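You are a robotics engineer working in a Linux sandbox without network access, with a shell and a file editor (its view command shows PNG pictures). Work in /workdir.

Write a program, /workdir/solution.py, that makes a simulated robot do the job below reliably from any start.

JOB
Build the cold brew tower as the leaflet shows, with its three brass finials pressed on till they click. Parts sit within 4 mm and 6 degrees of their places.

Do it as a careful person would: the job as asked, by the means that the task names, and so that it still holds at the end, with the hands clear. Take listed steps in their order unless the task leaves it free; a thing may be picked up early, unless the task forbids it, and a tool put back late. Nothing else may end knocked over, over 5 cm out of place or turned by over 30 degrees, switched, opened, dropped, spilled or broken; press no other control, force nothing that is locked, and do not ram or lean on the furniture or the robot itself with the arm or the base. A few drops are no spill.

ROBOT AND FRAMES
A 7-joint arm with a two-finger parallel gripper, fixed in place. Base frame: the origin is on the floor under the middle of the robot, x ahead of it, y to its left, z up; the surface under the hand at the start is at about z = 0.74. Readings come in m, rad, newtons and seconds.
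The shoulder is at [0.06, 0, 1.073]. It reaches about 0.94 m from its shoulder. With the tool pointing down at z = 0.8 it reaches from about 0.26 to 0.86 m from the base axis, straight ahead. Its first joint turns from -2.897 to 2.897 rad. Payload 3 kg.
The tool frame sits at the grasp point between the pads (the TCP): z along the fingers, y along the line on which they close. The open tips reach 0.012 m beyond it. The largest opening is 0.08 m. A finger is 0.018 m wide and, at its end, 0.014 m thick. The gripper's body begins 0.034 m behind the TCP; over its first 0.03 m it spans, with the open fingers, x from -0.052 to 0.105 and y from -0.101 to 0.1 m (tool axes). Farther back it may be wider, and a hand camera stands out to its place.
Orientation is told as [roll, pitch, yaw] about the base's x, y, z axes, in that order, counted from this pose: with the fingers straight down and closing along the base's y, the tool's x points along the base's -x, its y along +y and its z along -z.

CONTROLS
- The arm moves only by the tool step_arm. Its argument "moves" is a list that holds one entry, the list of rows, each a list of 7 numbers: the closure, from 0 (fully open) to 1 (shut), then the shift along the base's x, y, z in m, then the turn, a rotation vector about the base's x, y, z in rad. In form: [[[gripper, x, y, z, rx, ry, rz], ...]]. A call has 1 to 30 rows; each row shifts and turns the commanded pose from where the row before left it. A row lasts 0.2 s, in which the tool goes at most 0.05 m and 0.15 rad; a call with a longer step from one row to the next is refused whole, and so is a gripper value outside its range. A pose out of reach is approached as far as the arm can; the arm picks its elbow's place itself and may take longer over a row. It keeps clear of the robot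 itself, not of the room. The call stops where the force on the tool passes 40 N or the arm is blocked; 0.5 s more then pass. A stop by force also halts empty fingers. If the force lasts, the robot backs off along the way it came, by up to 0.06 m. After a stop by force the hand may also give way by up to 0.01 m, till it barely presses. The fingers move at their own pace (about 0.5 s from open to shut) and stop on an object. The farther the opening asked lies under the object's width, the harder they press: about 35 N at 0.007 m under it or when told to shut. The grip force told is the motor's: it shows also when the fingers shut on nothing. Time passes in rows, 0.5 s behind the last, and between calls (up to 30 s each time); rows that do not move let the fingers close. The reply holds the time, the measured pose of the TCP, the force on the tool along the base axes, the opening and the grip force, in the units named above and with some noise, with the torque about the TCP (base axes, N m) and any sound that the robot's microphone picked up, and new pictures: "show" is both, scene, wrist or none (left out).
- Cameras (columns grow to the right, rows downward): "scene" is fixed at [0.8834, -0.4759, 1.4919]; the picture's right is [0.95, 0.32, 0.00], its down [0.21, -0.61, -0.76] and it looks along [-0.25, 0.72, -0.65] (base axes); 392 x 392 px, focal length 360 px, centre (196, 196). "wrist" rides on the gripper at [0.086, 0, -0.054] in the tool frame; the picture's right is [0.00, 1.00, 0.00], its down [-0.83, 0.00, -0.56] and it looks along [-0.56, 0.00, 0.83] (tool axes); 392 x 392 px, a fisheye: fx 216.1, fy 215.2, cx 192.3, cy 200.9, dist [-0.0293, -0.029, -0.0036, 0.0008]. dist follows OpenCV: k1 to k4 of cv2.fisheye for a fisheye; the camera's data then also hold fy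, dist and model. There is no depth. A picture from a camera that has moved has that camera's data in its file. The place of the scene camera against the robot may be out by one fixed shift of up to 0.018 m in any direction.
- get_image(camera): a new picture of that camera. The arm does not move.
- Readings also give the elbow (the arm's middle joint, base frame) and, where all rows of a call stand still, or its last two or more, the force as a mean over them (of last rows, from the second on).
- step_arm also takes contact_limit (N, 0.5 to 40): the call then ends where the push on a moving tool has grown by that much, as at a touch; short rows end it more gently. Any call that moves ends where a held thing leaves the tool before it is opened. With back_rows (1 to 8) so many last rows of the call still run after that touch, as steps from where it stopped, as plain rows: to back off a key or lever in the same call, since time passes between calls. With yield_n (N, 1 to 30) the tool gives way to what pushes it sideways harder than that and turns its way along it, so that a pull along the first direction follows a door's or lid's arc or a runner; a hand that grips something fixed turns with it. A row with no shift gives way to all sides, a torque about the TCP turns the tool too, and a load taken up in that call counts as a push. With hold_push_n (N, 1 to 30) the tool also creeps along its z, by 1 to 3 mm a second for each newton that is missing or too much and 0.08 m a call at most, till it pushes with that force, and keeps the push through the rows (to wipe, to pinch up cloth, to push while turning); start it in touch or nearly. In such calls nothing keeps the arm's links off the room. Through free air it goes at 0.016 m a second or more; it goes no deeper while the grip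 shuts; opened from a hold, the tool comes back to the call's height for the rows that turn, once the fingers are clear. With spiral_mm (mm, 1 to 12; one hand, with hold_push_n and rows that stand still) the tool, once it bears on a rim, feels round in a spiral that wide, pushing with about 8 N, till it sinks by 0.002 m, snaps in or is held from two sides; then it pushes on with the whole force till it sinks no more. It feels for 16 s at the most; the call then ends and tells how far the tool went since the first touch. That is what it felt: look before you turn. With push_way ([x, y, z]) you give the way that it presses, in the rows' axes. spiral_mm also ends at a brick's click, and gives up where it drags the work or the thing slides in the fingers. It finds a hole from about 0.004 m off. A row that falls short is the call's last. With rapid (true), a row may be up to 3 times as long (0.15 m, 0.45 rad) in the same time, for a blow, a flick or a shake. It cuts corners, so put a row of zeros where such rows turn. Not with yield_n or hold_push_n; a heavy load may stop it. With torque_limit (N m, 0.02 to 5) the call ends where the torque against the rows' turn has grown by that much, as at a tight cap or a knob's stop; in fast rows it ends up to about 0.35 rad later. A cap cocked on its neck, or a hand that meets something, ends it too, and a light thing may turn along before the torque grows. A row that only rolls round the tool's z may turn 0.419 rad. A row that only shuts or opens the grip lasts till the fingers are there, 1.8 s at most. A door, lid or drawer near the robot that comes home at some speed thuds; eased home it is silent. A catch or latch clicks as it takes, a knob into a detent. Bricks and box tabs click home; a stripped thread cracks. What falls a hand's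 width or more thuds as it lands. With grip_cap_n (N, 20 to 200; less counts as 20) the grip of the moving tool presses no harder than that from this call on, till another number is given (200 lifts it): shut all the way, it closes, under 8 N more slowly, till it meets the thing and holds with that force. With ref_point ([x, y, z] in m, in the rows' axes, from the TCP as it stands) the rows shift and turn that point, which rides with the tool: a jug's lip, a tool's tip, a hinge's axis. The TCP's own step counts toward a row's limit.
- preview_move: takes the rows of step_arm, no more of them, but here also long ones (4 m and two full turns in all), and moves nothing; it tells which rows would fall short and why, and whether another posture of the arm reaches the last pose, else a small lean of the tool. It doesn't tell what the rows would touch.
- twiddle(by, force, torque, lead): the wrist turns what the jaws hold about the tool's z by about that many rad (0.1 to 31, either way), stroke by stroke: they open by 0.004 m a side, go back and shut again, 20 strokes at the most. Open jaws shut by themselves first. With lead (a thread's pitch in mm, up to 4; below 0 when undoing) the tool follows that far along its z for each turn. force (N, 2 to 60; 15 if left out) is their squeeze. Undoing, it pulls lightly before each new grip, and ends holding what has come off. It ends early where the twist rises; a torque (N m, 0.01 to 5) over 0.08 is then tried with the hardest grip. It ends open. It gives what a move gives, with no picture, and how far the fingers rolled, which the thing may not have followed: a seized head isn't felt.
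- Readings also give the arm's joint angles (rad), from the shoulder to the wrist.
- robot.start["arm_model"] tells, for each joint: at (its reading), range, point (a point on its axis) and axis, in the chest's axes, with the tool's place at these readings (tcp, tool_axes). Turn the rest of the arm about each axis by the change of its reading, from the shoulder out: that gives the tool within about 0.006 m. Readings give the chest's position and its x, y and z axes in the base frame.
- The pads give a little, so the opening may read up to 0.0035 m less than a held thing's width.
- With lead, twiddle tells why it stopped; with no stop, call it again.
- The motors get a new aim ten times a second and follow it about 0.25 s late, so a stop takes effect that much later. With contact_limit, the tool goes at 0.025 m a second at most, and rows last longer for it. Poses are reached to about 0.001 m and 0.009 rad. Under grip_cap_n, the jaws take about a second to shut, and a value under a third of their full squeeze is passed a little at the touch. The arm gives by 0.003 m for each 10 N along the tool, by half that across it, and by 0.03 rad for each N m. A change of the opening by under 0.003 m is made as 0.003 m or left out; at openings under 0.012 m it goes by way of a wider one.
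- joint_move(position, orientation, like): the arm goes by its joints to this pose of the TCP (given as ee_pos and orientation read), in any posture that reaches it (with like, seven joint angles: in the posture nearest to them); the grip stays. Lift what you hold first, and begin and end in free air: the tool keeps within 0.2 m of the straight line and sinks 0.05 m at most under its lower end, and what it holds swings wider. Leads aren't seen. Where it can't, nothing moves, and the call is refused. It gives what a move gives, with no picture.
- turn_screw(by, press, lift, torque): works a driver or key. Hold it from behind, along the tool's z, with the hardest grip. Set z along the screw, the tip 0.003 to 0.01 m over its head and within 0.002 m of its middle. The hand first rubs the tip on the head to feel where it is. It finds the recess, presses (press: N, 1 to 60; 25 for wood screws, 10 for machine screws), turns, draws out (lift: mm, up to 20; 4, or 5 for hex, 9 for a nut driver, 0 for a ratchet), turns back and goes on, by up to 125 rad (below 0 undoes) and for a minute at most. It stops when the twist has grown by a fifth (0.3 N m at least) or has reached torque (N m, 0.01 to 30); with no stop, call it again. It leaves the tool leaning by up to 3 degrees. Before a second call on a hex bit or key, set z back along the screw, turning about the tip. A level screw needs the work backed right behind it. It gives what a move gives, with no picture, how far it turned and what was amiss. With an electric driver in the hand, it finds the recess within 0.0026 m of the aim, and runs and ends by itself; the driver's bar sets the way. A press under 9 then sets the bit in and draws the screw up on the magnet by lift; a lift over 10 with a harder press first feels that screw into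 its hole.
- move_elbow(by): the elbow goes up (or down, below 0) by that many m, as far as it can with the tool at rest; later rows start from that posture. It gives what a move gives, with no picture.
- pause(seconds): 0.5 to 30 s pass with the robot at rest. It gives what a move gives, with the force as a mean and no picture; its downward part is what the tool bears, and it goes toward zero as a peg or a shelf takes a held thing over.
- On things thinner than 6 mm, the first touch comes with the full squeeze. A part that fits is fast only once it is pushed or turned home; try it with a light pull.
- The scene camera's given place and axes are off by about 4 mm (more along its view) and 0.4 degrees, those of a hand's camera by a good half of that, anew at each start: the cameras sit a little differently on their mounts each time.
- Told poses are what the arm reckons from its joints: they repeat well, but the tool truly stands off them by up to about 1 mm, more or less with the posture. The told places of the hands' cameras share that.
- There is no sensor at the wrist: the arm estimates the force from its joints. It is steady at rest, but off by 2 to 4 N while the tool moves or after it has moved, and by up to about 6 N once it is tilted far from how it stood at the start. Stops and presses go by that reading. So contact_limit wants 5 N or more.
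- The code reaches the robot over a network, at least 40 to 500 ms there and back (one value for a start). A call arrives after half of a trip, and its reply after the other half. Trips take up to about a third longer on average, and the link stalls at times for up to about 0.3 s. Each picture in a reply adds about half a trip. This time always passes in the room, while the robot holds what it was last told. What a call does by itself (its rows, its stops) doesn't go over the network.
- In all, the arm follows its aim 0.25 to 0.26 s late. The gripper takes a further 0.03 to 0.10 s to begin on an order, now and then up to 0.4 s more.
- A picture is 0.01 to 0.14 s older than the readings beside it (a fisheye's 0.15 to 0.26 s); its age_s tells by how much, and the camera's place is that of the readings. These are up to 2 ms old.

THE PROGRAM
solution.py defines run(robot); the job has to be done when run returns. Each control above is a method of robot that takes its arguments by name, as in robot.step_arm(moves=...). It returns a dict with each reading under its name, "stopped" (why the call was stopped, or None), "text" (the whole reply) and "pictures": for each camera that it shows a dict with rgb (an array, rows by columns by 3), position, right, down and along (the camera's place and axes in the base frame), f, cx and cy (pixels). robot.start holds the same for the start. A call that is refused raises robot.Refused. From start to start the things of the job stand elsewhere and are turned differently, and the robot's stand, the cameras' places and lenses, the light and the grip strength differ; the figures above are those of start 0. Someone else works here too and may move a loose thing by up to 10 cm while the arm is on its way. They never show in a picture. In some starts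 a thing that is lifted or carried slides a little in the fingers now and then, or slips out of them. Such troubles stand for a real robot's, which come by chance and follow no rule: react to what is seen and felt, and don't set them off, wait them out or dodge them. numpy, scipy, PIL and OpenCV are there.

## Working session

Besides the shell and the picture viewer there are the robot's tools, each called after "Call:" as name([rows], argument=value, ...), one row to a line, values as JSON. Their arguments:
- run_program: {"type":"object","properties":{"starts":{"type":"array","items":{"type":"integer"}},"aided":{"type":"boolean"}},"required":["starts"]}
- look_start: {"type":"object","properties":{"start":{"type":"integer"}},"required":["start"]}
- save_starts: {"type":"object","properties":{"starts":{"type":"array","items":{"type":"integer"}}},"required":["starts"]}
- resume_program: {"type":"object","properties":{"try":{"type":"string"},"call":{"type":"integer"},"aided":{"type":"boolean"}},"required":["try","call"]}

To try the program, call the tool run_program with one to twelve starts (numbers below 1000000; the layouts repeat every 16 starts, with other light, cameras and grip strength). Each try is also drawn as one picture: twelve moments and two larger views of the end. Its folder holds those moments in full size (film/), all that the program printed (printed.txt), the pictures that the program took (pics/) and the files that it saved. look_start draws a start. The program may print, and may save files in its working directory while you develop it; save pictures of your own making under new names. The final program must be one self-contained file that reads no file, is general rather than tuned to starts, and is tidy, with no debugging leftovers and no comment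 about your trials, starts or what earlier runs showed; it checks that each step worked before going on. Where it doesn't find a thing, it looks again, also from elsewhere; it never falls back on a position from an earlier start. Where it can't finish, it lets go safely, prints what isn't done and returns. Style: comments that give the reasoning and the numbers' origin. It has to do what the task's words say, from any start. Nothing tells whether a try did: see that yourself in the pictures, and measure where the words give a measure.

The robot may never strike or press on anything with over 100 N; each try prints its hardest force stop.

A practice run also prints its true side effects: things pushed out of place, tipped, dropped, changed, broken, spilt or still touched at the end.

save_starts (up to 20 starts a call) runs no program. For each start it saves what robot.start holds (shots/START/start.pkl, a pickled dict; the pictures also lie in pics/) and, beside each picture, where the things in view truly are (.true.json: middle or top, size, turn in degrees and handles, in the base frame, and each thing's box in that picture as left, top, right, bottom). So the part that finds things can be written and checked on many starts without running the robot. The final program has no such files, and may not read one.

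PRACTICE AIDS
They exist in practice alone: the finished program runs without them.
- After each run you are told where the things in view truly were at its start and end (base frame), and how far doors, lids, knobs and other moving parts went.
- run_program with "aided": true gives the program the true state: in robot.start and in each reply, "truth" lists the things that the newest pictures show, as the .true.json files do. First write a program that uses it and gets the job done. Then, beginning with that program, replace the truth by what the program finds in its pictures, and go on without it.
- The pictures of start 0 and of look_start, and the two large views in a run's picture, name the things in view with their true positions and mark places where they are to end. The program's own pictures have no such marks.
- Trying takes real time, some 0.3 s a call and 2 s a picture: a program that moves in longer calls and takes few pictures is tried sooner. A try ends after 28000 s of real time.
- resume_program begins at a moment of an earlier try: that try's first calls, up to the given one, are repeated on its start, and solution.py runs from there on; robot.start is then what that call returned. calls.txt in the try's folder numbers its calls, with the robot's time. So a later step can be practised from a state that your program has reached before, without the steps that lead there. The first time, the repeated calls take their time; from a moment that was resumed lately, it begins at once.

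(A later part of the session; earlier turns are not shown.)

```bash
cd /workdir; ls; wc -l src/*.py; cat dev/build.py
```

```text
dev
pics
runs
shots
solution.py
src
start0
v
   292 src/a_shapes.py
   243 src/b_view.py
   304 src/c_map.py
   343 src/d_room.py
    92 src/e_arm.py
   273 src/f_plan.py
   302 src/g_bench.py
   424 src/h_job.py
  2273 total
"""build.py [final] | [resume RUN "step name"] [stop "step name"]"""
import glob,sys,re,pickle
a=sys.argv
src=''.join(open(f).read() for f in sorted(glob.glob('/workdir/src/*.py')))
if 'final' in a:
    src=''.join(l.replace('#final ','') for l in src.splitlines(True) if not l.rstrip().endswith('#dev'))
    assert 'DEV' not in src
else:
    res=tuple(a[a.index('resume')+1:][:2]) if 'resume' in a else None
    src+=open('/workdir/dev/devlog.py').read()+'RESUME, STOP_AT = %r, %r\n'%(res,a[a.index('stop')+1] if 'stop' in a else None)
    if 'drops' in a: src+='DROPS = %s\n'%a[a.index('drops')+1]
    if res: print('resume try',res[0],'call',pickle.load(open('/workdir/runs/%s/states.pkl'%res[0],'rb'))[res[1]]['calls'])
open('/workdir/solution.py','w').write(src); compile(src,'solution.py','exec'); print(len(src.splitlines()),'lines')
```

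```bash
cd /workdir; cat src/f_plan.py
```

```text
# --------------------------------------------------------------------------
# The leaflet, and which part to take how.
# --------------------------------------------------------------------------

@dataclass
class Step:
    """One part to be set down.  Its gates are the heights of its foot over the
    seat at which it has to be lined up before it goes lower."""
    name: str
    kind: str
    hosts: tuple           # names of the parts that it sits on
    spot: tuple            # where its foot goes, in a host's frame
    gates: tuple
    caged: bool = False    # the hand has to reach down between the walnut posts
    guide: str = None      # a part to aim by where the host itself shows badly
    threads: str = None    # a rod that goes through its hole at the first gate
    place: Part = None     # the seat, if that is not on the tower

    def seat(self, tower):
        if self.place:
            return self.place
        points = np.array([tower[name].point(self.spot) for name in self.hosts])
        middle, yaw = points.mean(0), tower["base"].yaw
        if len(points) == 3:
            yaw += np.mean(wrap(np.arctan2(*(points - middle)[:, 1::-1].T) - yaw, THIRDS[1]))
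        return Part(self.kind, middle, turn(yaw), built=True)


def setting_down(place):
    """The step that sets a part on the table, or back into the rack."""
    return Step(f"{place.kind}, set aside", place.kind, (), (), (0.02 * place.racked,), place=place)


def leaflet_steps():
    """The leaflet's pictures 2 to 13.  Heights follow from the parts' sizes; the
    first gate of a caged part is where the hand's body passes the pins."""
    walnut, beech = (tuple(f"{wood} post {n}" for n in (1, 2, 3)) for wood in ("walnut", "beech"))
    return [*(Step(name, "walnut post", ("base",), (*way[:2] * PITCH, 0.010), (0.016,))
              for name, way in zip(walnut, heading(THIRDS))),
            Step("coaster", "coaster", ("base",), (0, 0, 0.022), (0.097, 0.004), caged=True),
            Step("carafe", "carafe", ("coaster",), (0, 0, 0.012), (0.057, 0.004), caged=True),
            Step("white lid", "white lid", ("carafe",), (0, 0, 0.066), (0.018, 0.006), caged=True),
            Step("lower shelf", "shelf", walnut, (0, 0, 0.136), (0.026,)),
            Step("grounds glass", "grounds glass", ("lower shelf",), (0, 0, -0.008), (0.020,)),
            Step("filter", "filter", ("grounds glass",), (0, 0, 0.005), (0.051, 0.017)),
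            Step("red lid", "red lid", ("grounds glass",), (0, 0, 0.050), (0.035, 0.006), threads="filter"),
            *(Step(name, "beech post", (under,), (0, 0, 0.148), (0.014,), guide="lower shelf")
              for name, under in zip(beech, walnut)),
            Step("upper shelf", "shelf", beech, (0, 0, 0.100), (0.022,)),
            *(Step(f"finial {n}", "finial", (under,), (0, 0, 0.112), (0.010,), guide="upper shelf")
              for n, under in enumerate(beech, 1)),
            Step("water glass", "water glass", ("upper shelf",), (0, 0, -0.008), (0.020,)),
            Step("needle", "needle", ("water glass",), (0, 0, 0.005), (0.070, 0.015)),
            Step("blue lid", "blue lid", ("water glass",), (0, 0, 0.069), (0.041, 0.006), threads="needle")]


PITCHES = np.radians([0, 10, -10, 18, -18, 26, -26, 34, -34, 42, -42, 50, -50])
SLANTS = np.radians([0, 15, -15, 30, -30, 40, -40, 48, 56, 64])    # over a lying part; with more the hand meets the table
ROLLS = (0.0, 0.2, -0.2, 0.38, -0.38)    # round a lying glass; with more the lower finger meets the table
STEEP = np.radians(22)    # with more tilt than this the camera sees the seat badly
HOVER = 0.012             # a part is looked at this far over each gate
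SHOVE_RISE = 0.08         # before and after a shove the fingertips stand over the tallest loose part
# These have a broad, flat foot and room for a tilted hand beside them.  If one
# falls over, it is stood on the table and taken anew, which is more exact.
STANDING_UP = ("beech post", "filter", "carafe", "grounds glass", "water glass")
TIPPY = ("walnut post", "needle")    # too slim a foot to be stood on the table


def loose(kind, parts):
    return [part for part in parts if part.kind == kind and not part.built]


def without(parts, *some):
    return [part for part in parts if part not in some]


def is_at(part, seat, within):
    """Whether a loose part stands at its seat on the tower."""
    return seat.built and np.linalg.norm(part.at - seat.at) < within and not part.lying


def lift_for(part):
    """From the grip up to where the fingertips are over the part, and a part from
    the rack is out of its hole even if it has slid."""
    return part.shape.width + 0.02 if part.lying else part.shape.overlap + 0.012 + 0.022 * part.racked


def grips_for(part, step):
    if part.lying and part.kind in STANDING_UP and not step.place:
        return []
    if part.lying:
        return [Grip(part.kind, slant + lean, lower=lower, roll=roll) for roll in (ROLLS if part.shape.clear else (0.0,))
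                for lower in np.arange(0, part.shape.tips - 0.0015, 0.025 + 0.02 * part.shape.clear) for slant in SLANTS for lean in (-part.lean, part.lean)]
    if step.caged:
        return [Grip(part.kind, 0.0, behind=0.003)]
    return [Grip(part.kind, pitch, arm) for pitch in PITCHES for arm in ((0, np.pi) if part.kind == "shelf" else (0,))]


class Planner:
    def __init__(self, room, steps):
        self.room, self.steps = room, steps

    def best_pose(self, grip, part, cylinders, rise, near=0.0):
        """The tool's pose on the part with the most room, and its merit."""
        balls, best = hand_balls(grip.opening), (-np.inf, None)
        # On the tower and beside a lying part, the fingertips are meant to come
        # close over what the part rests on, so the room is judged from higher up.
        spare = 0.008 * part.built + 0.003 * part.lying
        for pose in sorted(grip.poses(part), key=lambda pose: abs(pose.twist - near)):
            cost = 0.0004 * abs(pose.twist - near)
            if AMPLE - cost <= best[0]:
                break
            room = self.room.shaft(pose.moved(spare * UP), rise, balls, cylinders)
            if room >= TIGHT and min(room, AMPLE) - cost > best[0]:
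                best = min(room, AMPLE) - cost, pose
        return best

    def seat_pose(self, grip, step, seat, cylinders, near=0.0):
        if step.caged:
            # The hand fits only with its camera in a gap and its back to a post,
            # turned by 0.03 in favour of its thicker end.
            poses = [grip.pose(seat, yaw) for yaw in seat.yaw + THIRDS + 0.03]
            return AMPLE, min((pose for pose in poses if pose.possible()), key=lambda pose: abs(pose.twist - 0.3))
        return self.best_pose(replace(grip, roll=0.0), seat, cylinders, step.gates[0] + HOVER, near)

    def plan(self, candidates, parts, step, seat, margin=0.0):
        """The best part, grip and pose to take one of the candidates with, such
        that the same grip also serves at the seat.  None if there is none."""
        best = (-np.inf, None)
        for part in candidates:
            cylinders = cylinders_of(without(parts, part)) + [0, 0, margin, 0, margin]
            for grip in grips_for(part, step):
                # Upright grips hold best, and a shelf is best held under the camera.  A near
                # part goes first, and so does a post out of the rack, before it is knocked about.
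                cost = (0.008 * abs(abs(grip.pitch) - seat.lean) + 0.015 * abs(grip.roll) + 0.001 * grip.arm
                        + 0.05 * grip.lower + (0.03 if part.racked else 0.008 * apart(part.at, seat.at)))
                if AMPLE - cost <= best[0]:
                    continue
                if is_at(part, seat, 0.01):
                    merit, pose = self.seat_pose(grip, step, replace(seat, at=part.at), cylinders)
                else:
                    merit, pose = self.best_pose(grip, part, cylinders, lift_for(part))
                if merit - cost > best[0]:
                    merit = min(merit, self.seat_pose(grip, step, seat, cylinders)[0])
                if merit - cost > best[0]:
                    best = merit - cost, (part, grip, pose)
        return best[1]

    def lifting(self, part, parts):
        """The grips that can at least lift the part from among the others."""
        cylinders = cylinders_of(without(parts, part))
        return (grip for grip in grips_for(part, setting_down(part)) if self.best_pose(grip, part, cylinders, lift_for(part))[1])

    def foreseen(self, tower):
        """The tower as it will stand in the end."""
        tower = dict(tower)
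        for step in self.steps:
            if step.name not in tower:
                tower[step.name] = step.seat(tower)
        return tower

    def ease(self, point, cylinders):
        """How easy it is to get at a point: tall things and a long reach hinder."""
        x, y, r, _, top = cylinders.T
        gaps = np.hypot(point[0] - x, point[1] - y) - r - 0.5 * (top - TABLE)
        return (min(gaps.min(), self.room.from_edge(point[None])[0] - 0.08, self.room.from_leaflet(point[None])[0] - 0.08, 0.06)
                - max(abs(polar(point)[0] - 0.55) - 0.15, 0))

    def shifts(self, part, cylinders):
        """Ways and lengths by which the part can slide to an easier place, best first."""
        own = part.cylinders()
        x, y, r, _, _ = cylinders[(cylinders[:, 3] < own[:, 4].max()) & (cylinders[:, 4] > part.lowest + 0.002)].T[:, :, None]

        def gap(shift):
            return (np.hypot(own[:, 0] + shift[0] - x, own[:, 1] + shift[1] - y) - own[:, 2] - r).min(initial=0.004)

        gains = [(self.ease(part.middle + length * way, cylinders) - self.ease(part.middle, cylinders), way, length)
                 for way in heading(np.arange(24) * np.pi / 12) for length in (0.03, 0.06, 0.1)
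                 if all(gap(along * way) > gap(0 * way) - 0.002 for along in np.arange(0.01, length + 0.01, 0.01))]
        return [shift for gain, *shift in sorted(gains, key=lambda gain: -gain[0]) if gain > 0.004]

    def shoving(self, part, parts):
        """For a part that no grip can take: the poses from which and to which the
        shut fingertips push it to an easier place.  None if there are none."""
        others, own, balls = cylinders_of(without(parts, part)), part.cylinders(), hand_balls(0.0)
        for way, length in self.shifts(part, others):
            along, aside = ((own[:, :2] - part.middle[:2]) @ [way[:2], [way[1], -way[0]]]).T
            rear = (own[:, 2] - along)[np.abs(aside) < own[:, 2] + 0.009].max() + 0.009    # half a fingertip
            for pitch, twist in product((0, -0.35, 0.5, 0.8, 1.05), sorted(np.arange(-4, 9) * np.pi / 8, key=abs)):
                pose = facing(np.r_[part.middle[:2], part.lowest + 0.003 + tips_under_pads(pitch)] - rear * way, twist, pitch)
                pose = pose.moved(-0.003 * pose.axes[:, 2])
                end = pose.moved(length * way)
                # Fingers that hang far over the part would jam it against the table.
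                if pitch * heading(pose.yaw) @ way > 0.55 or self.room.shaft(end, SHOVE_RISE, balls, others) < 0.002:
                    continue
                for back in np.arange(0.006, 0.05, 0.006):
                    start = pose.moved(-back * way)
                    if self.room.shaft(start, SHOVE_RISE, balls, own) > 0.003:
                        if all(self.room.shaft(start.moved(along * way), SHOVE_RISE * (along == 0), balls, others) > 0.002
                               for along in np.arange(0, back + length, 0.01)):
                            return start, end
                        break
        return None

    def free_spots(self, part, cylinders, size):
        """The roomiest spots within easy reach, near ones first, 4 cm apart."""
        cells = self.room.cells[::10, ::10].reshape(-1, 3)
        room = np.min([distance_to(cells, cylinders), self.room.from_edge(cells) - 0.02, self.room.from_leaflet(cells)], 0) - size
        reach = np.hypot(*(cells - SHOULDER)[:, :2].T)
        merit = np.minimum(room, 0.07) - 0.03 * np.hypot(*(cells - part.at)[:, :2].T)
        usable, spots = np.flatnonzero((room > 0.015) & (reach > 0.38) & (reach < 0.74)), []
        for cell in cells[usable[np.argsort(-merit[usable])]]:
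            if len(spots) < 25 and all(apart(cell, spot) > 0.039 for spot in spots):
                spots.append(cell)
        return spots

    def parking(self, part, parts, tower):
        """The step that moves the part to a spot where it is easy to take when the
        tower stands; a lying part that cannot be stood up is laid down there.
        None if it cannot be moved."""
        now = cylinders_of(without(parts, part))
        later = np.vstack([now, cylinders_of(self.foreseen(tower).values())])
        grips = {replace(grip, roll=0.0) for grip in self.lifting(part, parts)}
        kept_free = np.vstack([later, cylinders_of(other for other in without(parts, part) if other.lying) + [0, 0, 0.1, 0, 0]])
        stands = part.kind in STANDING_UP or not (part.lying or part.kind in TIPPY)
        leans = [0.0] * stands + list(part.shape.lies[:1]) * bool(part.lying or not stands)
        for lean in leans if grips else ():
            size = part.shape.height / 2 if lean else part.shape.radius
            turns = np.arange(4) * (np.pi / 2 if lean else np.pi / 6) if lean or part.kind == "shelf" else (0.0,)
            for cell in self.free_spots(part, kept_free, size):
                for spot in (resting(part.kind, cell, polar(cell)[1] + np.pi + angle, lean) for angle in turns):
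                    easy = Grip(part.kind, 0.82 - lean if lean else 0.0)
                    if (self.best_pose(easy, spot, later, 0.06)[0] > 0.008
                            and any(self.best_pose(grip, spot, now, 0.04)[0] > 0.005 for grip in grips)):
                        return setting_down(spot)
        return None

    def clearing(self, parts, tower, parked):
        """A loose part that should be moved now, with the step for that: one that
        could not be taken at its turn, because it has fallen over, is too far for
        an upright grip, behind the tower or hemmed in; or else what hems it in."""
        seats, then = self.foreseen(tower), list(parts)
        for step in (step for step in self.steps if step.name not in tower):
            candidates, seat = loose(step.kind, then), seats[step.name]
            movable = [part for part in then if not (part.built or part.kind == "rack" or part in parked)]
            plan = self.plan(candidates, then, step, seat, margin=0.002)
            if plan is None:
                suspects = chain((part for part in candidates if not part.racked),
                                 self.blockers(candidates, movable, then, parts, step, seat))
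            else:
                suspects = [plan[0]] if abs(plan[1].pitch) > STEEP and not (plan[0].lying or plan[0].racked) else []
            for part in suspects:
                if part in movable and (parking := self.parking(part, parts, tower)):
                    return part, parking
            then = without(then, *(plan or candidates)[:1]) + [seat]
        return None

    def blockers(self, candidates, movable, then, now, step, seat):
        """The fewest neighbours that have to go so that a candidate can be taken at
        its turn, or at least be moved, then or now.  The rack is emptied last."""
        for part in candidates:
            near = sorted(without(movable, part), key=lambda other: apart(other.middle, part.middle))[:7]
            for frees in (lambda gone: self.plan([part], without(then, *gone), step, seat),
                          lambda gone: any(self.lifting(part, without(then, *gone))),
                          lambda gone: any(self.lifting(part, without(now, *gone)))):
                if frees(near):
                    for other in sorted(near[::-1], key=lambda other: not other.racked):
                        if frees(without(near, other)):
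                            near.remove(other)
                    yield from near
                    return
```

```bash
cd /workdir; cat src/h_job.py
```

```text
# --------------------------------------------------------------------------
# Taking parts and seating them.
# --------------------------------------------------------------------------

# Where to try again after landing on a rim: most seats leave 0.5 to 1 mm of play.
# A long part may also have swung between the pads, which moves its foot along x.
PECKS = [np.zeros(3)] * 2 + [r * heading(angle) for r in (0.0009, 0.0018) for angle in np.array([0, 3, 1, 4, 2, 5]) * np.pi / 3]
SWINGS = [np.array([x, 0, 0]) for x in (0.003, -0.003, 0.005, -0.005)]
CHAMFERED = ("walnut post", "beech post", "shelf", "finial", "needle")    # these find their way under a push


def slide_of(part):
    """How much lower a held part may hang: it can slide till it leaves the
    fingers, and a flat one can swing between them."""
    return max(part.shape.overlap, 0.025)


class Builder(Bench):
    def __init__(self, robot):
        super().__init__(robot)
        self.steps = leaflet_steps()
        self.planner = None
        self.grip = None          # how the held part was taken,
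        self.first_seen = None    # how it looked in the hand then,
        self.last_seen = None     # and how since
        self.clicks_before = 0    # clicks heard before the latest part went to its seat
        self.undone = []          # what went wrong for good

    # ---- taking ----

    def approach(self, part, grip, pose, rise):
        """Measure the part from above and bring the open jaws over it.  There it gets
        a second look, as it may have been moved meanwhile.  Returns the pose for
        the grip, or None if things do not stand as they did for the plan."""
        self.arm.closure, yaw = 1 - grip.opening / FULL_OPENING, part.yaw
        slender = part.shape.height > 0.1 and not part.lying    # its sides are seen best from the slant
        view = self.look(self.outlook(pose, part.point([0, 0, grip.hold]), pose.tcp[2] + rise, not slender) or pose.moved(rise * UP))
        if not (self.is_there(part, view, 0.005, adopt=True) and self.neighbours_there(part, view)):
            return None
        pose = grip.pose(part, pose.yaw + wrap(part.yaw - yaw))
        view = self.look(pose.moved(rise * UP))
        return pose if self.is_there(part, view, 0.003) and self.neighbours_there(part, view) else None

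    def take(self, candidates, step):
        """Grip one of the candidates in a way that suits the step, and lift it."""
        for _ in range(5):
            seat = step.seat(self.tower)
            plan = self.planner.plan(candidates, self.parts, step, seat)
            if plan is None:
                self.changed = True
                raise Trouble(f"no room for a grip on the {step.kind}")
            part, grip, pose = plan
            DEV.note("plan", part.kind, "r %.2f twist %.2f pitch %.2f lower %.2f" % (polar(part.at)[0], pose.twist, grip.pitch, grip.lower))  #dev
            rise = lift_for(part) + step.gates[0] * is_at(part, seat, 0.03)
            if pose := self.approach(part, grip, pose, rise):
                break
        else:
            raise Trouble(f"the {step.kind} was never where it was looked for")
        above = pose.moved(rise * UP)
        if np.linalg.norm(self.arm.tcp - above.tcp) > 0.002:
            self.travel(above)
        self.way_out = above.tcp[2]
        # The force reading may jump by itself, so only a second stop is believed.
        why = self.attempt([pose], step=0.005, contact_limit=TOUCH) and self.attempt([pose], step=0.005, contact_limit=TOUCH)
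        if why is None:
            self.servo(np.zeros(3), pose.tcp, 0.001)
        if why or np.linalg.norm(self.arm.tcp - pose.tcp) > 0.002:
            raise Trouble(f"the fingers did not get down round the {part.kind}")
        self.arm.jaws(0.0, show="wrist")
        DEV.note("gripped", part.kind, self.arm.opening, self.arm.reply["finger_force"])  #dev
        if abs(self.arm.opening - part.shape.width + 0.0008) > 0.0025:    # the pads give by 0.8 mm
            opening = self.arm.opening
            self.arm.jaws(grip.opening)
            raise Trouble(f"the jaws closed to {opening:.4f} on the {part.kind}")
        self.parts.remove(part)
        self.grip, self.haunts = grip, [part, replace(seat, built=False)]
        self.held = in_tool(part, self.arm.tcp, self.arm.axes)
        self.first_seen, _ = self.in_hand(self.view(), self.held, (0.001, 0.001, 0.0007, 0, 0.005, 0), (), "ref")
        self.held, self.first_seen = centred(self.held), centred(self.first_seen)
        self.last_seen = self.first_seen
        self.go([above], step=0.006)

    def in_hand(self, view, held, spread, search, tag=None):
        """The held part as a picture shows it, in tool axes, and by how many of its
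        outline points more than chance (one in five) lie on edges.  Slides and
        swings run up the picture, so only edges across that way count, unless
        the part was taken lying and its distance is in doubt as well."""
        tcp, axes, level = self.arm.tcp, self.arm.axes, turn(self.arm.pose.yaw)
        found, support = measure([view], in_room(held, tcp, axes), self.parts, spread, search, level, tcp)
        if tag: DEV.fit(tag, view, in_room(held, tcp, axes), found, support, self.parts, level)  #dev
        points, normals = visible_outline(view, found, self.parts)
        if not len(points):
            return held, 0.0
        uv = view.project(found.point(points))
        offset, _ = view.edge_near(uv, normals, 2)
        edge = uv + offset[:, None] * normals
        on_edge = view.evidence(edge, normals) * np.exp(-offset ** 2 / 2)
        crowd = np.exp(-((edge[:, None] - edge) ** 2).sum(-1) / 2).sum(1)    # rings seen edge-on must not all claim one edge
        score = (on_edge - 0.2) / crowd @ np.maximum(normals[:, 1] ** 2, self.haunts[0].lying)
        if held.kind in ("finial", "needle"):
            # These show few such edges.  But brass is warm or dark, so where the top
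            # should be and the picture is pale, the part is not.
            top = view.project(found.point((found.shape.height - np.arange(0.002, 0.015, SPACING))[:, None] * UP))
            warm, _, light = tints(sample(view.rgb, top)).T
            score -= (ramp(warm, 0.3, 0.15) * ramp(light, 3.9, 4.3)) @ view.shows(top)
        return in_tool(found, tcp, axes), score

    def check_hand(self, view, tag):
        """Follow the part if it has slid or swung between the pads.  A swing runs
        along the line of sight, where a fit wanders easily, so each freedom has to
        earn some outline points.  The sideways place is always taken as seen:
        then the camera's own error cancels against the seat's."""
        slides, swings = (2, np.arange(-slide_of(self.held), 0.006, 0.0007)), (4, span(0.3, 0.02))
        fits, ways = [], [(0, self.first_seen, (0.0003, 0.001, 0.0003, 0, 0.002, 0), ()),
                          (0, self.last_seen, (0.0003, 0.001, 0.0003, 0, 0.002, 0), ()),
                          (3, self.first_seen, (0.0003, 0.001, 0.01, 0, 0.002, 0), [slides]),
                          (8, self.first_seen, (0.001, 0.001, 0.01, 0, 0.1, 0), [slides, swings])]
        if self.haunts[0].lying:    # it may have slid across its length as it was lifted
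            ways.append((12, self.first_seen, (0.01, 0.001, 0.01, 0, 0.1, 0),
                         [(0, span(0.012, 0.0015)), (2, span(0.015, 0.001)), swings]))
        for cost, start, spread, search in ways:
            found, points = self.in_hand(view, start, spread, search)
            if not search:
                found = replace(start, at=np.array([start.at[0], found.at[1], start.at[2]]))
            fits.append((points - cost, found))
        points, found = max(fits, key=lambda fit: fit[0])
        DEV.hand(tag, self, view, fits, found)  #dev
        if points > 0:
            self.held = replace(found, at=self.held.at + found.at - self.last_seen.at,
                                axes=found.axes @ self.last_seen.axes.T @ self.held.axes)
            self.last_seen = found

    # ---- seating ----

    def servo(self, point, goal, within=0.00035):
        """Bring a point of the tool over the goal, by the readings.  The joints
        stick through steps under 1 mm, so a small step backs off first."""
        for _ in range(6):
            miss = (goal - self.arm.tcp - self.arm.axes @ point) * [1, 1, 0]
            size = np.linalg.norm(miss)
            DEV.trace(size)  #dev
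            if size < within:
                break
            pose = self.arm.pose
            self.go([pose.moved(miss)] if size > 0.0012 else [pose.moved(-0.0015 * miss / size)] * 2 + [pose.moved(0.6 * miss)])

    def pose_for(self, step, yaw, height):
        """The tool's pose that holds the part as it is to rest, so high over its seat."""
        seat, axis = step.seat(self.tower), FINGERS_DOWN @ self.held.axes[:, 2]
        pose = Pose(np.zeros(3), yaw, lean_toward(seat, yaw) - np.arctan2(axis[0], axis[2]))
        if step.caged:    # between the posts the hand can neither tilt nor shift
            if abs(pose.pitch) > 0.09 or abs(self.held.at[0] - self.grip.behind) > 0.003:
                raise Trouble(f"the {step.kind} hangs askew in the fingers")
            pose.pitch = 0.0
        if step.kind == "shelf":
            pose.yaw += wrap(seat.yaw - in_room(self.held, pose.tcp, pose.axes).yaw, THIRDS[1])
        return pose.moved(seat.at + height * UP - pose.axes @ self.held.at)

    def over_seat(self, step):
        return self.held_part().at[2] - step.seat(self.tower).at[2]

    def check_seat(self, step, view):
        """Measure what the part is to sit on.  False if the tower has been moved."""
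        seen = []
        for name in (step.guide,) if step.guide else step.hosts:
            host = self.tower[name]
            others = self.besides(host)
            if in_sight(view, host, others) > 0.1:
                found, support = measure([view], host, others, (0.002, 0.002, 0.0007, 0, 0, 0.02 * (host.kind in ("base", "shelf"))),
                                         [(0, span(0.003, 0.001)), (1, span(0.003, 0.001))])
                DEV.fit("hover", view, host, found, support, others, turn(self.arm.pose.yaw))  #dev
                seen.append(support)
                if support >= SEEN:
                    carry_along(self.tower.values() if step.guide else [host], replace(host), found)
        return max(seen, default=1) > SEEN / 2

    def rod_top(self, step, view):
        """Where the rod ends that the lid has to be threaded on; it may lean."""
        rod = self.tower[step.threads]
        found, support = measure([view], rod, self.besides(rod), (0.0005, 0.0005, 0.0007, 0.03, 0.03, 0),
                                 [(3, span(0.05, 0.01)), (4, span(0.05, 0.01))])
        DEV.fit("rod", view, rod, found, support, self.besides(rod), turn(self.arm.pose.yaw))  #dev
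        return (found if support >= SEEN else rod).point([0, 0, rod.shape.height])

    def push(self, force):
        self.attempt([], rest=8, hold_push_n=force, push_way=[0, 0, -1])

    def descend(self, step, gate, end):
        """Down from over the gate until something is touched; slowly through the
        gate itself, so that a landing on a rim stays light."""
        lined_up, height = self.arm.pose, self.over_seat(step)
        heights = [*np.arange(height - 0.0012, max(gate - 0.004, end), -0.0012), end]
        return self.attempt([lined_up.moved((z - height) * UP) for z in heights], step=0.002 if end < 0 else 0.005,
                            contact_limit=TOUCH)

    def pass_gate(self, step, yaw, number):
        """From over one gate, down to over the next one or onto the seat."""
        gate, last = step.gates[number], number + 1 == len(step.gates)
        # Depths are felt to about 0.6 mm; a finial rests 1.5 mm high, on its catch.
        seated = np.clip(0.6 * gate, 0.0024, 0.003) + 0.0015 * (step.kind == "finial")
        for tries, peck in enumerate(PECKS + SWINGS * (self.held.shape.tips > 0.055)):
            if step.place and tries == 2:    # it is down, and hangs lower in the fingers than was seen
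                seated = gate - 0.004 if gate else slide_of(self.held)
            view = self.look()
            self.check_hand(view, "hand")
            if not self.check_seat(step, view):
                self.missing.append((self.tower["base"], []))
                raise Trouble(f"the place for the {step.kind} is not as it was")
            # The last move aims 6 mm too deep, so that it ends on the seat by touch,
            # and deeper by any slide, in case that was seen wrongly.
            end = (-0.006 - np.linalg.norm(self.last_seen.at - self.first_seen.at) if last
                   else min(step.gates[number + 1] + HOVER, gate - 0.004))
            goal = self.rod_top(step, view) if step.threads and number == 0 else step.seat(self.tower).at
            shift = (goal - step.seat(self.tower).at) * [1, 1, 0] + peck @ turn(yaw).T
            why = self.attempt([self.pose_for(step, yaw, gate + 0.003).moved(shift)], step=0.003, contact_limit=TOUCH)
            if why is None:
                if gate:
                    self.servo(self.held.at, step.seat(self.tower).at + shift, 0.00035 if last else 0.0007)
                DEV.note("miss", (self.held_part().at - step.seat(self.tower).at - shift) * 1e3)  #dev
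                why = self.descend(step, gate, end)
            DEV.note("down", (why or "")[:18], (self.held_part().at - step.seat(self.tower).at) * 1e3, self.arm.reply["ft_force"])  #dev
            if why is None and not last:
                return
            if last and seated < self.over_seat(step) < gate + (0.002 if step.kind in CHAMFERED else -0.003):
                self.push(10)
                DEV.note("  !! pushed", (self.held_part().at - step.seat(self.tower).at) * 1e3, self.arm.reply["ft_force"])  #dev
            self.check_hand(self.look(), "touch")
            if last and self.over_seat(step) < seated and (why or self.over_seat(step) > end + 0.002):
                return
            DEV.note("  !! peck", step.name, self.over_seat(step) * 1e3)  #dev
            self.rise(self.pose_for(step, yaw, gate + HOVER))
        raise Trouble(f"the {step.kind} does not come to rest in its place")

    def carry(self, goal):
        """Take the held part to a pose, low and over the bare table as far as may be."""
        start, balls, cylinders = self.arm.pose, self.balls(), cylinders_of(self.parts)
        low = max(start.tcp[2], passing_height(start, balls), passing_height(goal, balls))
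        if self.haunts[0].racked and apart(start.tcp, goal.tcp) > 0.11:
            # A post leaves the rack on the robot's side, through a gap in the other row.
            rack = loose("rack", self.parts)[0]
            across = rack.axes[:, 1] * np.sign(rack.axes[:, 1] @ (SHOULDER - rack.at))
            way = (0.085 - (self.held_part().at - rack.at) @ across) * across
            if all(self.room.clearance(start.at_height(low).moved(share * way), balls, cylinders) > TIGHT
                   for share in np.linspace(0, 1, 12)):
                self.follow([start.at_height(low)] * 2 + [start := start.at_height(low).moved(way)], step=0.02)
        if pose := self.room.stopover(start.at_height(low), goal, self.held, balls, cylinders):
            self.travel(pose)
        self.travel(goal)

    def put(self, step):
        """Set the held part on its seat, let go and look at it."""
        _, pose = self.planner.seat_pose(self.grip, step, step.seat(self.tower), cylinders_of(self.parts),
                                         self.arm.pose.twist if step.place else 0.0)
        if pose is None:
            raise Trouble(f"no room for the hand at the {step.kind}'s place")
        # The part may have slid down on the way, so the last stretch is guarded.
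        hover, slide = self.pose_for(step, pose.yaw, step.gates[0] + HOVER), slide_of(self.held)
        DEV.drop(self, step)  #dev
        self.carry(hover.moved(slide * UP).within_reach())
        self.way_out = hover.tcp[2] + slide
        self.attempt([hover], step=0.005, contact_limit=TOUCH)
        for number in range(len(step.gates)):
            self.pass_gate(step, pose.yaw, number)
        part = step.seat(self.tower)
        part = replace(part, at=np.r_[self.held_part().at[:2], part.at[2]])
        clear = self.arm.pose.moved(max(lift_for(part) + 0.013, step.caged * (step.gates[0] + HOVER)) * UP)
        self.held, self.way_out = None, clear.tcp[2]
        self.parts.append(part)
        self.arm.jaws(self.grip.opening)
        self.rise(clear)
        self.way_out = None
        self.check_placed(part, self.look())
        return part

    def press_home(self, finial, clicks):
        """Press on the dome with the shut fingertips until there is one more than so
        many clicks; in a grip it would slide first.  True if that was heard."""
        over = Pose(finial.at + (finial.shape.height + 0.0127 + 0.003) * UP, self.arm.pose.yaw)
        self.arm.closure = 1.0
        self.travel(over.moved(0.01 * UP), rest=2)
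        self.way_out = over.tcp[2] + 0.02
        self.go([over], step=0.005, contact_limit=TOUCH)
        self.servo(np.zeros(3), over.tcp, 0.001)
        for force in (15, 22, 30, 30):
            if self.arm.clicks == clicks:
                self.push(force)
                DEV.note("pressed", force, (self.arm.tcp - over.tcp) * 1e3, self.arm.reply["ft_force"], self.arm.clicks)  #dev
        self.rise(over.at_height(self.way_out))
        return self.arm.clicks > clicks

    def check_placed(self, part, view):
        """The part must stand as it was let go; if not, it counts as loose again."""
        others, level, spin = self.besides(part), turn(self.arm.pose.yaw), 0.02 * (part.kind == "shelf")
        seated, support = measure([view], part, others, (0.001, 0.001, 0.0007, 0.002, 0.002, spin),
                                  [(0, span(0.002, 0.001)), (1, span(0.002, 0.001))], level)
        DEV.fit("placed", view, part, seated, support, others, level)  #dev
        free, better = measure([view], part, others, (0.001, 0.001, 0.004, 0.08, 0.08, spin),
                               [(2, span(0.004, 0.001) + 0.003), (3, span(0.12, 0.03)), (4, span(0.12, 0.03))], level)
        DEV.fit("free", view, part, free, better, others, level)  #dev
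        if better > support + 0.15 and (free.at[2] > part.at[2] + 0.002 or abs(free.lean - part.lean) > 0.05):
            part.at, part.axes, part.built = free.at, free.axes, False
            raise Trouble(f"the {part.kind} does not sit flat")
        if support < SEEN / 2:
            self.parts.remove(part)
            self.missing.append((replace(part, built=False, racked=False), [replace(part, built=False)]))
            raise Trouble(f"the {part.kind} is not where it was let go")
        part.at, part.axes = np.r_[seated.at[:2], part.at[2]], turn(seated.yaw, part.lean)

    # ---- the whole job ----

    def put_back(self):
        if self.held:
            self.put(setting_down(self.haunts[0]))

    def shove(self, part, start, end):
        """Push a part along the table.  It may turn or roll on, so it is sought anew."""
        DEV.note("  !! shove", part.kind, part.middle, start.tcp, end.tcp, start.twist, start.pitch)  #dev
        self.arm.closure = 1.0
        self.travel(start.moved(SHOVE_RISE * UP), rest=2)
        self.way_out = start.tcp[2] + SHOVE_RISE
        self.go([start], step=0.005, contact_limit=TOUCH)
        self.attempt([end], step=0.005, contact_limit=TOUCH + 2)    # the part's own drag is under 2 N
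        part.at = part.at + 0.8 * (self.arm.tcp - start.tcp) * [1, 1, 0]
        self.find_again(part)

    def make_room(self, step):
        """Move the loose parts that could not be taken at their turn; what cannot
        even be lifted is pushed, once its turn has come."""
        for _ in LOOSE_KINDS if self.changed else ():
            candidates = loose(step.kind, self.parts)
            if clearing := self.planner.clearing(self.parts, self.tower, self.parked):
                part, parking = clearing
                DEV.note("=== park", part.kind, parking.place.middle, parking.place.lean)  #dev
                self.take([part], parking)
                part = self.put(parking)
                self.parked += [] if part.lying else [part]
            elif self.planner.plan(candidates, self.parts, step, step.seat(self.tower)):
                break
            elif shoves := [(part, *poses) for part in candidates
                            if not part.racked and (poses := self.planner.shoving(part, self.parts))]:
                self.shove(*shoves[0])
            else:
                break
        self.changed = False

    def do(self, step):
        """One step of the leaflet, from whatever state an earlier trouble has left."""
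        self.put_back()
        while self.missing:
            self.find_again(*self.missing[0])
            self.missing.pop(0)
        if step.name not in self.tower:
            self.make_room(step)
            self.take(loose(step.kind, self.parts), step)
            self.clicks_before = self.arm.clicks
            self.tower[step.name] = self.put(step)
        if step.kind == "finial" and not self.press_home(self.tower[step.name], self.clicks_before):
            self.undone.append(f"{step.name} did not click")

    def build(self):
        if not DEV.restore(self):  #dev
          self.survey(); self.refine_mount()  #dev
        #final self.survey()
        #final self.refine_mount()
        self.planner = Planner(self.room, self.steps)
        for step in self.steps:
            if step.name in self.tower: continue  #dev
            if DEV.checkpoint(self, step.name): return  #dev
            for _ in range(6):
                try:
                    self.do(step)
                    break
                except Trouble as trouble:
                    print(f"{step.name}: {trouble}")
                if self.arm.crashes:
                    raise Trouble("a glass has broken")
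            else:
                raise Trouble(f"the {step.name} is not in place")

    def let_go(self):
        """Free the hand: put the part back, or else lower it until it touches."""
        try:
            self.put_back()
        except Trouble:
            if self.held:
                self.attempt([self.arm.pose.moved((TABLE - self.held_part().lowest - 0.005) * UP)], step=0.005, contact_limit=TOUCH)
                self.held, self.way_out = None, self.arm.tcp[2] + 0.08
                self.arm.jaws(self.grip.opening)

    def stand_back(self):
        """Withdraw the hand, with a last look at the whole tower."""
        tower = as_one(list(self.tower.values()))
        pose = facing(tower.at - 0.12 * heading(polar(tower.at)[1]), 0.0)
        view = self.look(self.outlook(pose, tower.middle, tower.at[2] + tower.shape.height + 0.06))
        if self.locate(tower, view, without(self.parts, *self.tower.values()))[1] < SEEN:
            self.undone.append("the tower does not look as it was built")


def centred(held):
    """Once a part is free, the jaws centre it and square it to the pads."""
    axis = held.axes[:, 2] * [1, 0, 1]
    squared = Rotation.from_rotvec(np.cross(held.axes[:, 2], axis)).as_matrix() @ held.axes
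    return replace(held, at=held.at * [1, 0, 1], axes=squared)


def run(robot):
    robot = DEV.wrap(robot)  #dev
    builder = Builder(robot)
    for phase in (builder.build, builder.let_go, builder.stand_back):
        try:
            phase()
        except Trouble as trouble:
            builder.undone.append(str(trouble))
        except Exception:  #dev
            DEV.save(builder); raise  #dev
        if builder.room is None:
            break
    left = [step.name for step in builder.steps if step.name not in builder.tower]
    if left:
        builder.undone.append("still to be placed: " + ", ".join(left))
    print("Not done: " + "; ".join(builder.undone) if builder.undone else "The tower is built.")
    DEV.save(builder)  #dev
```

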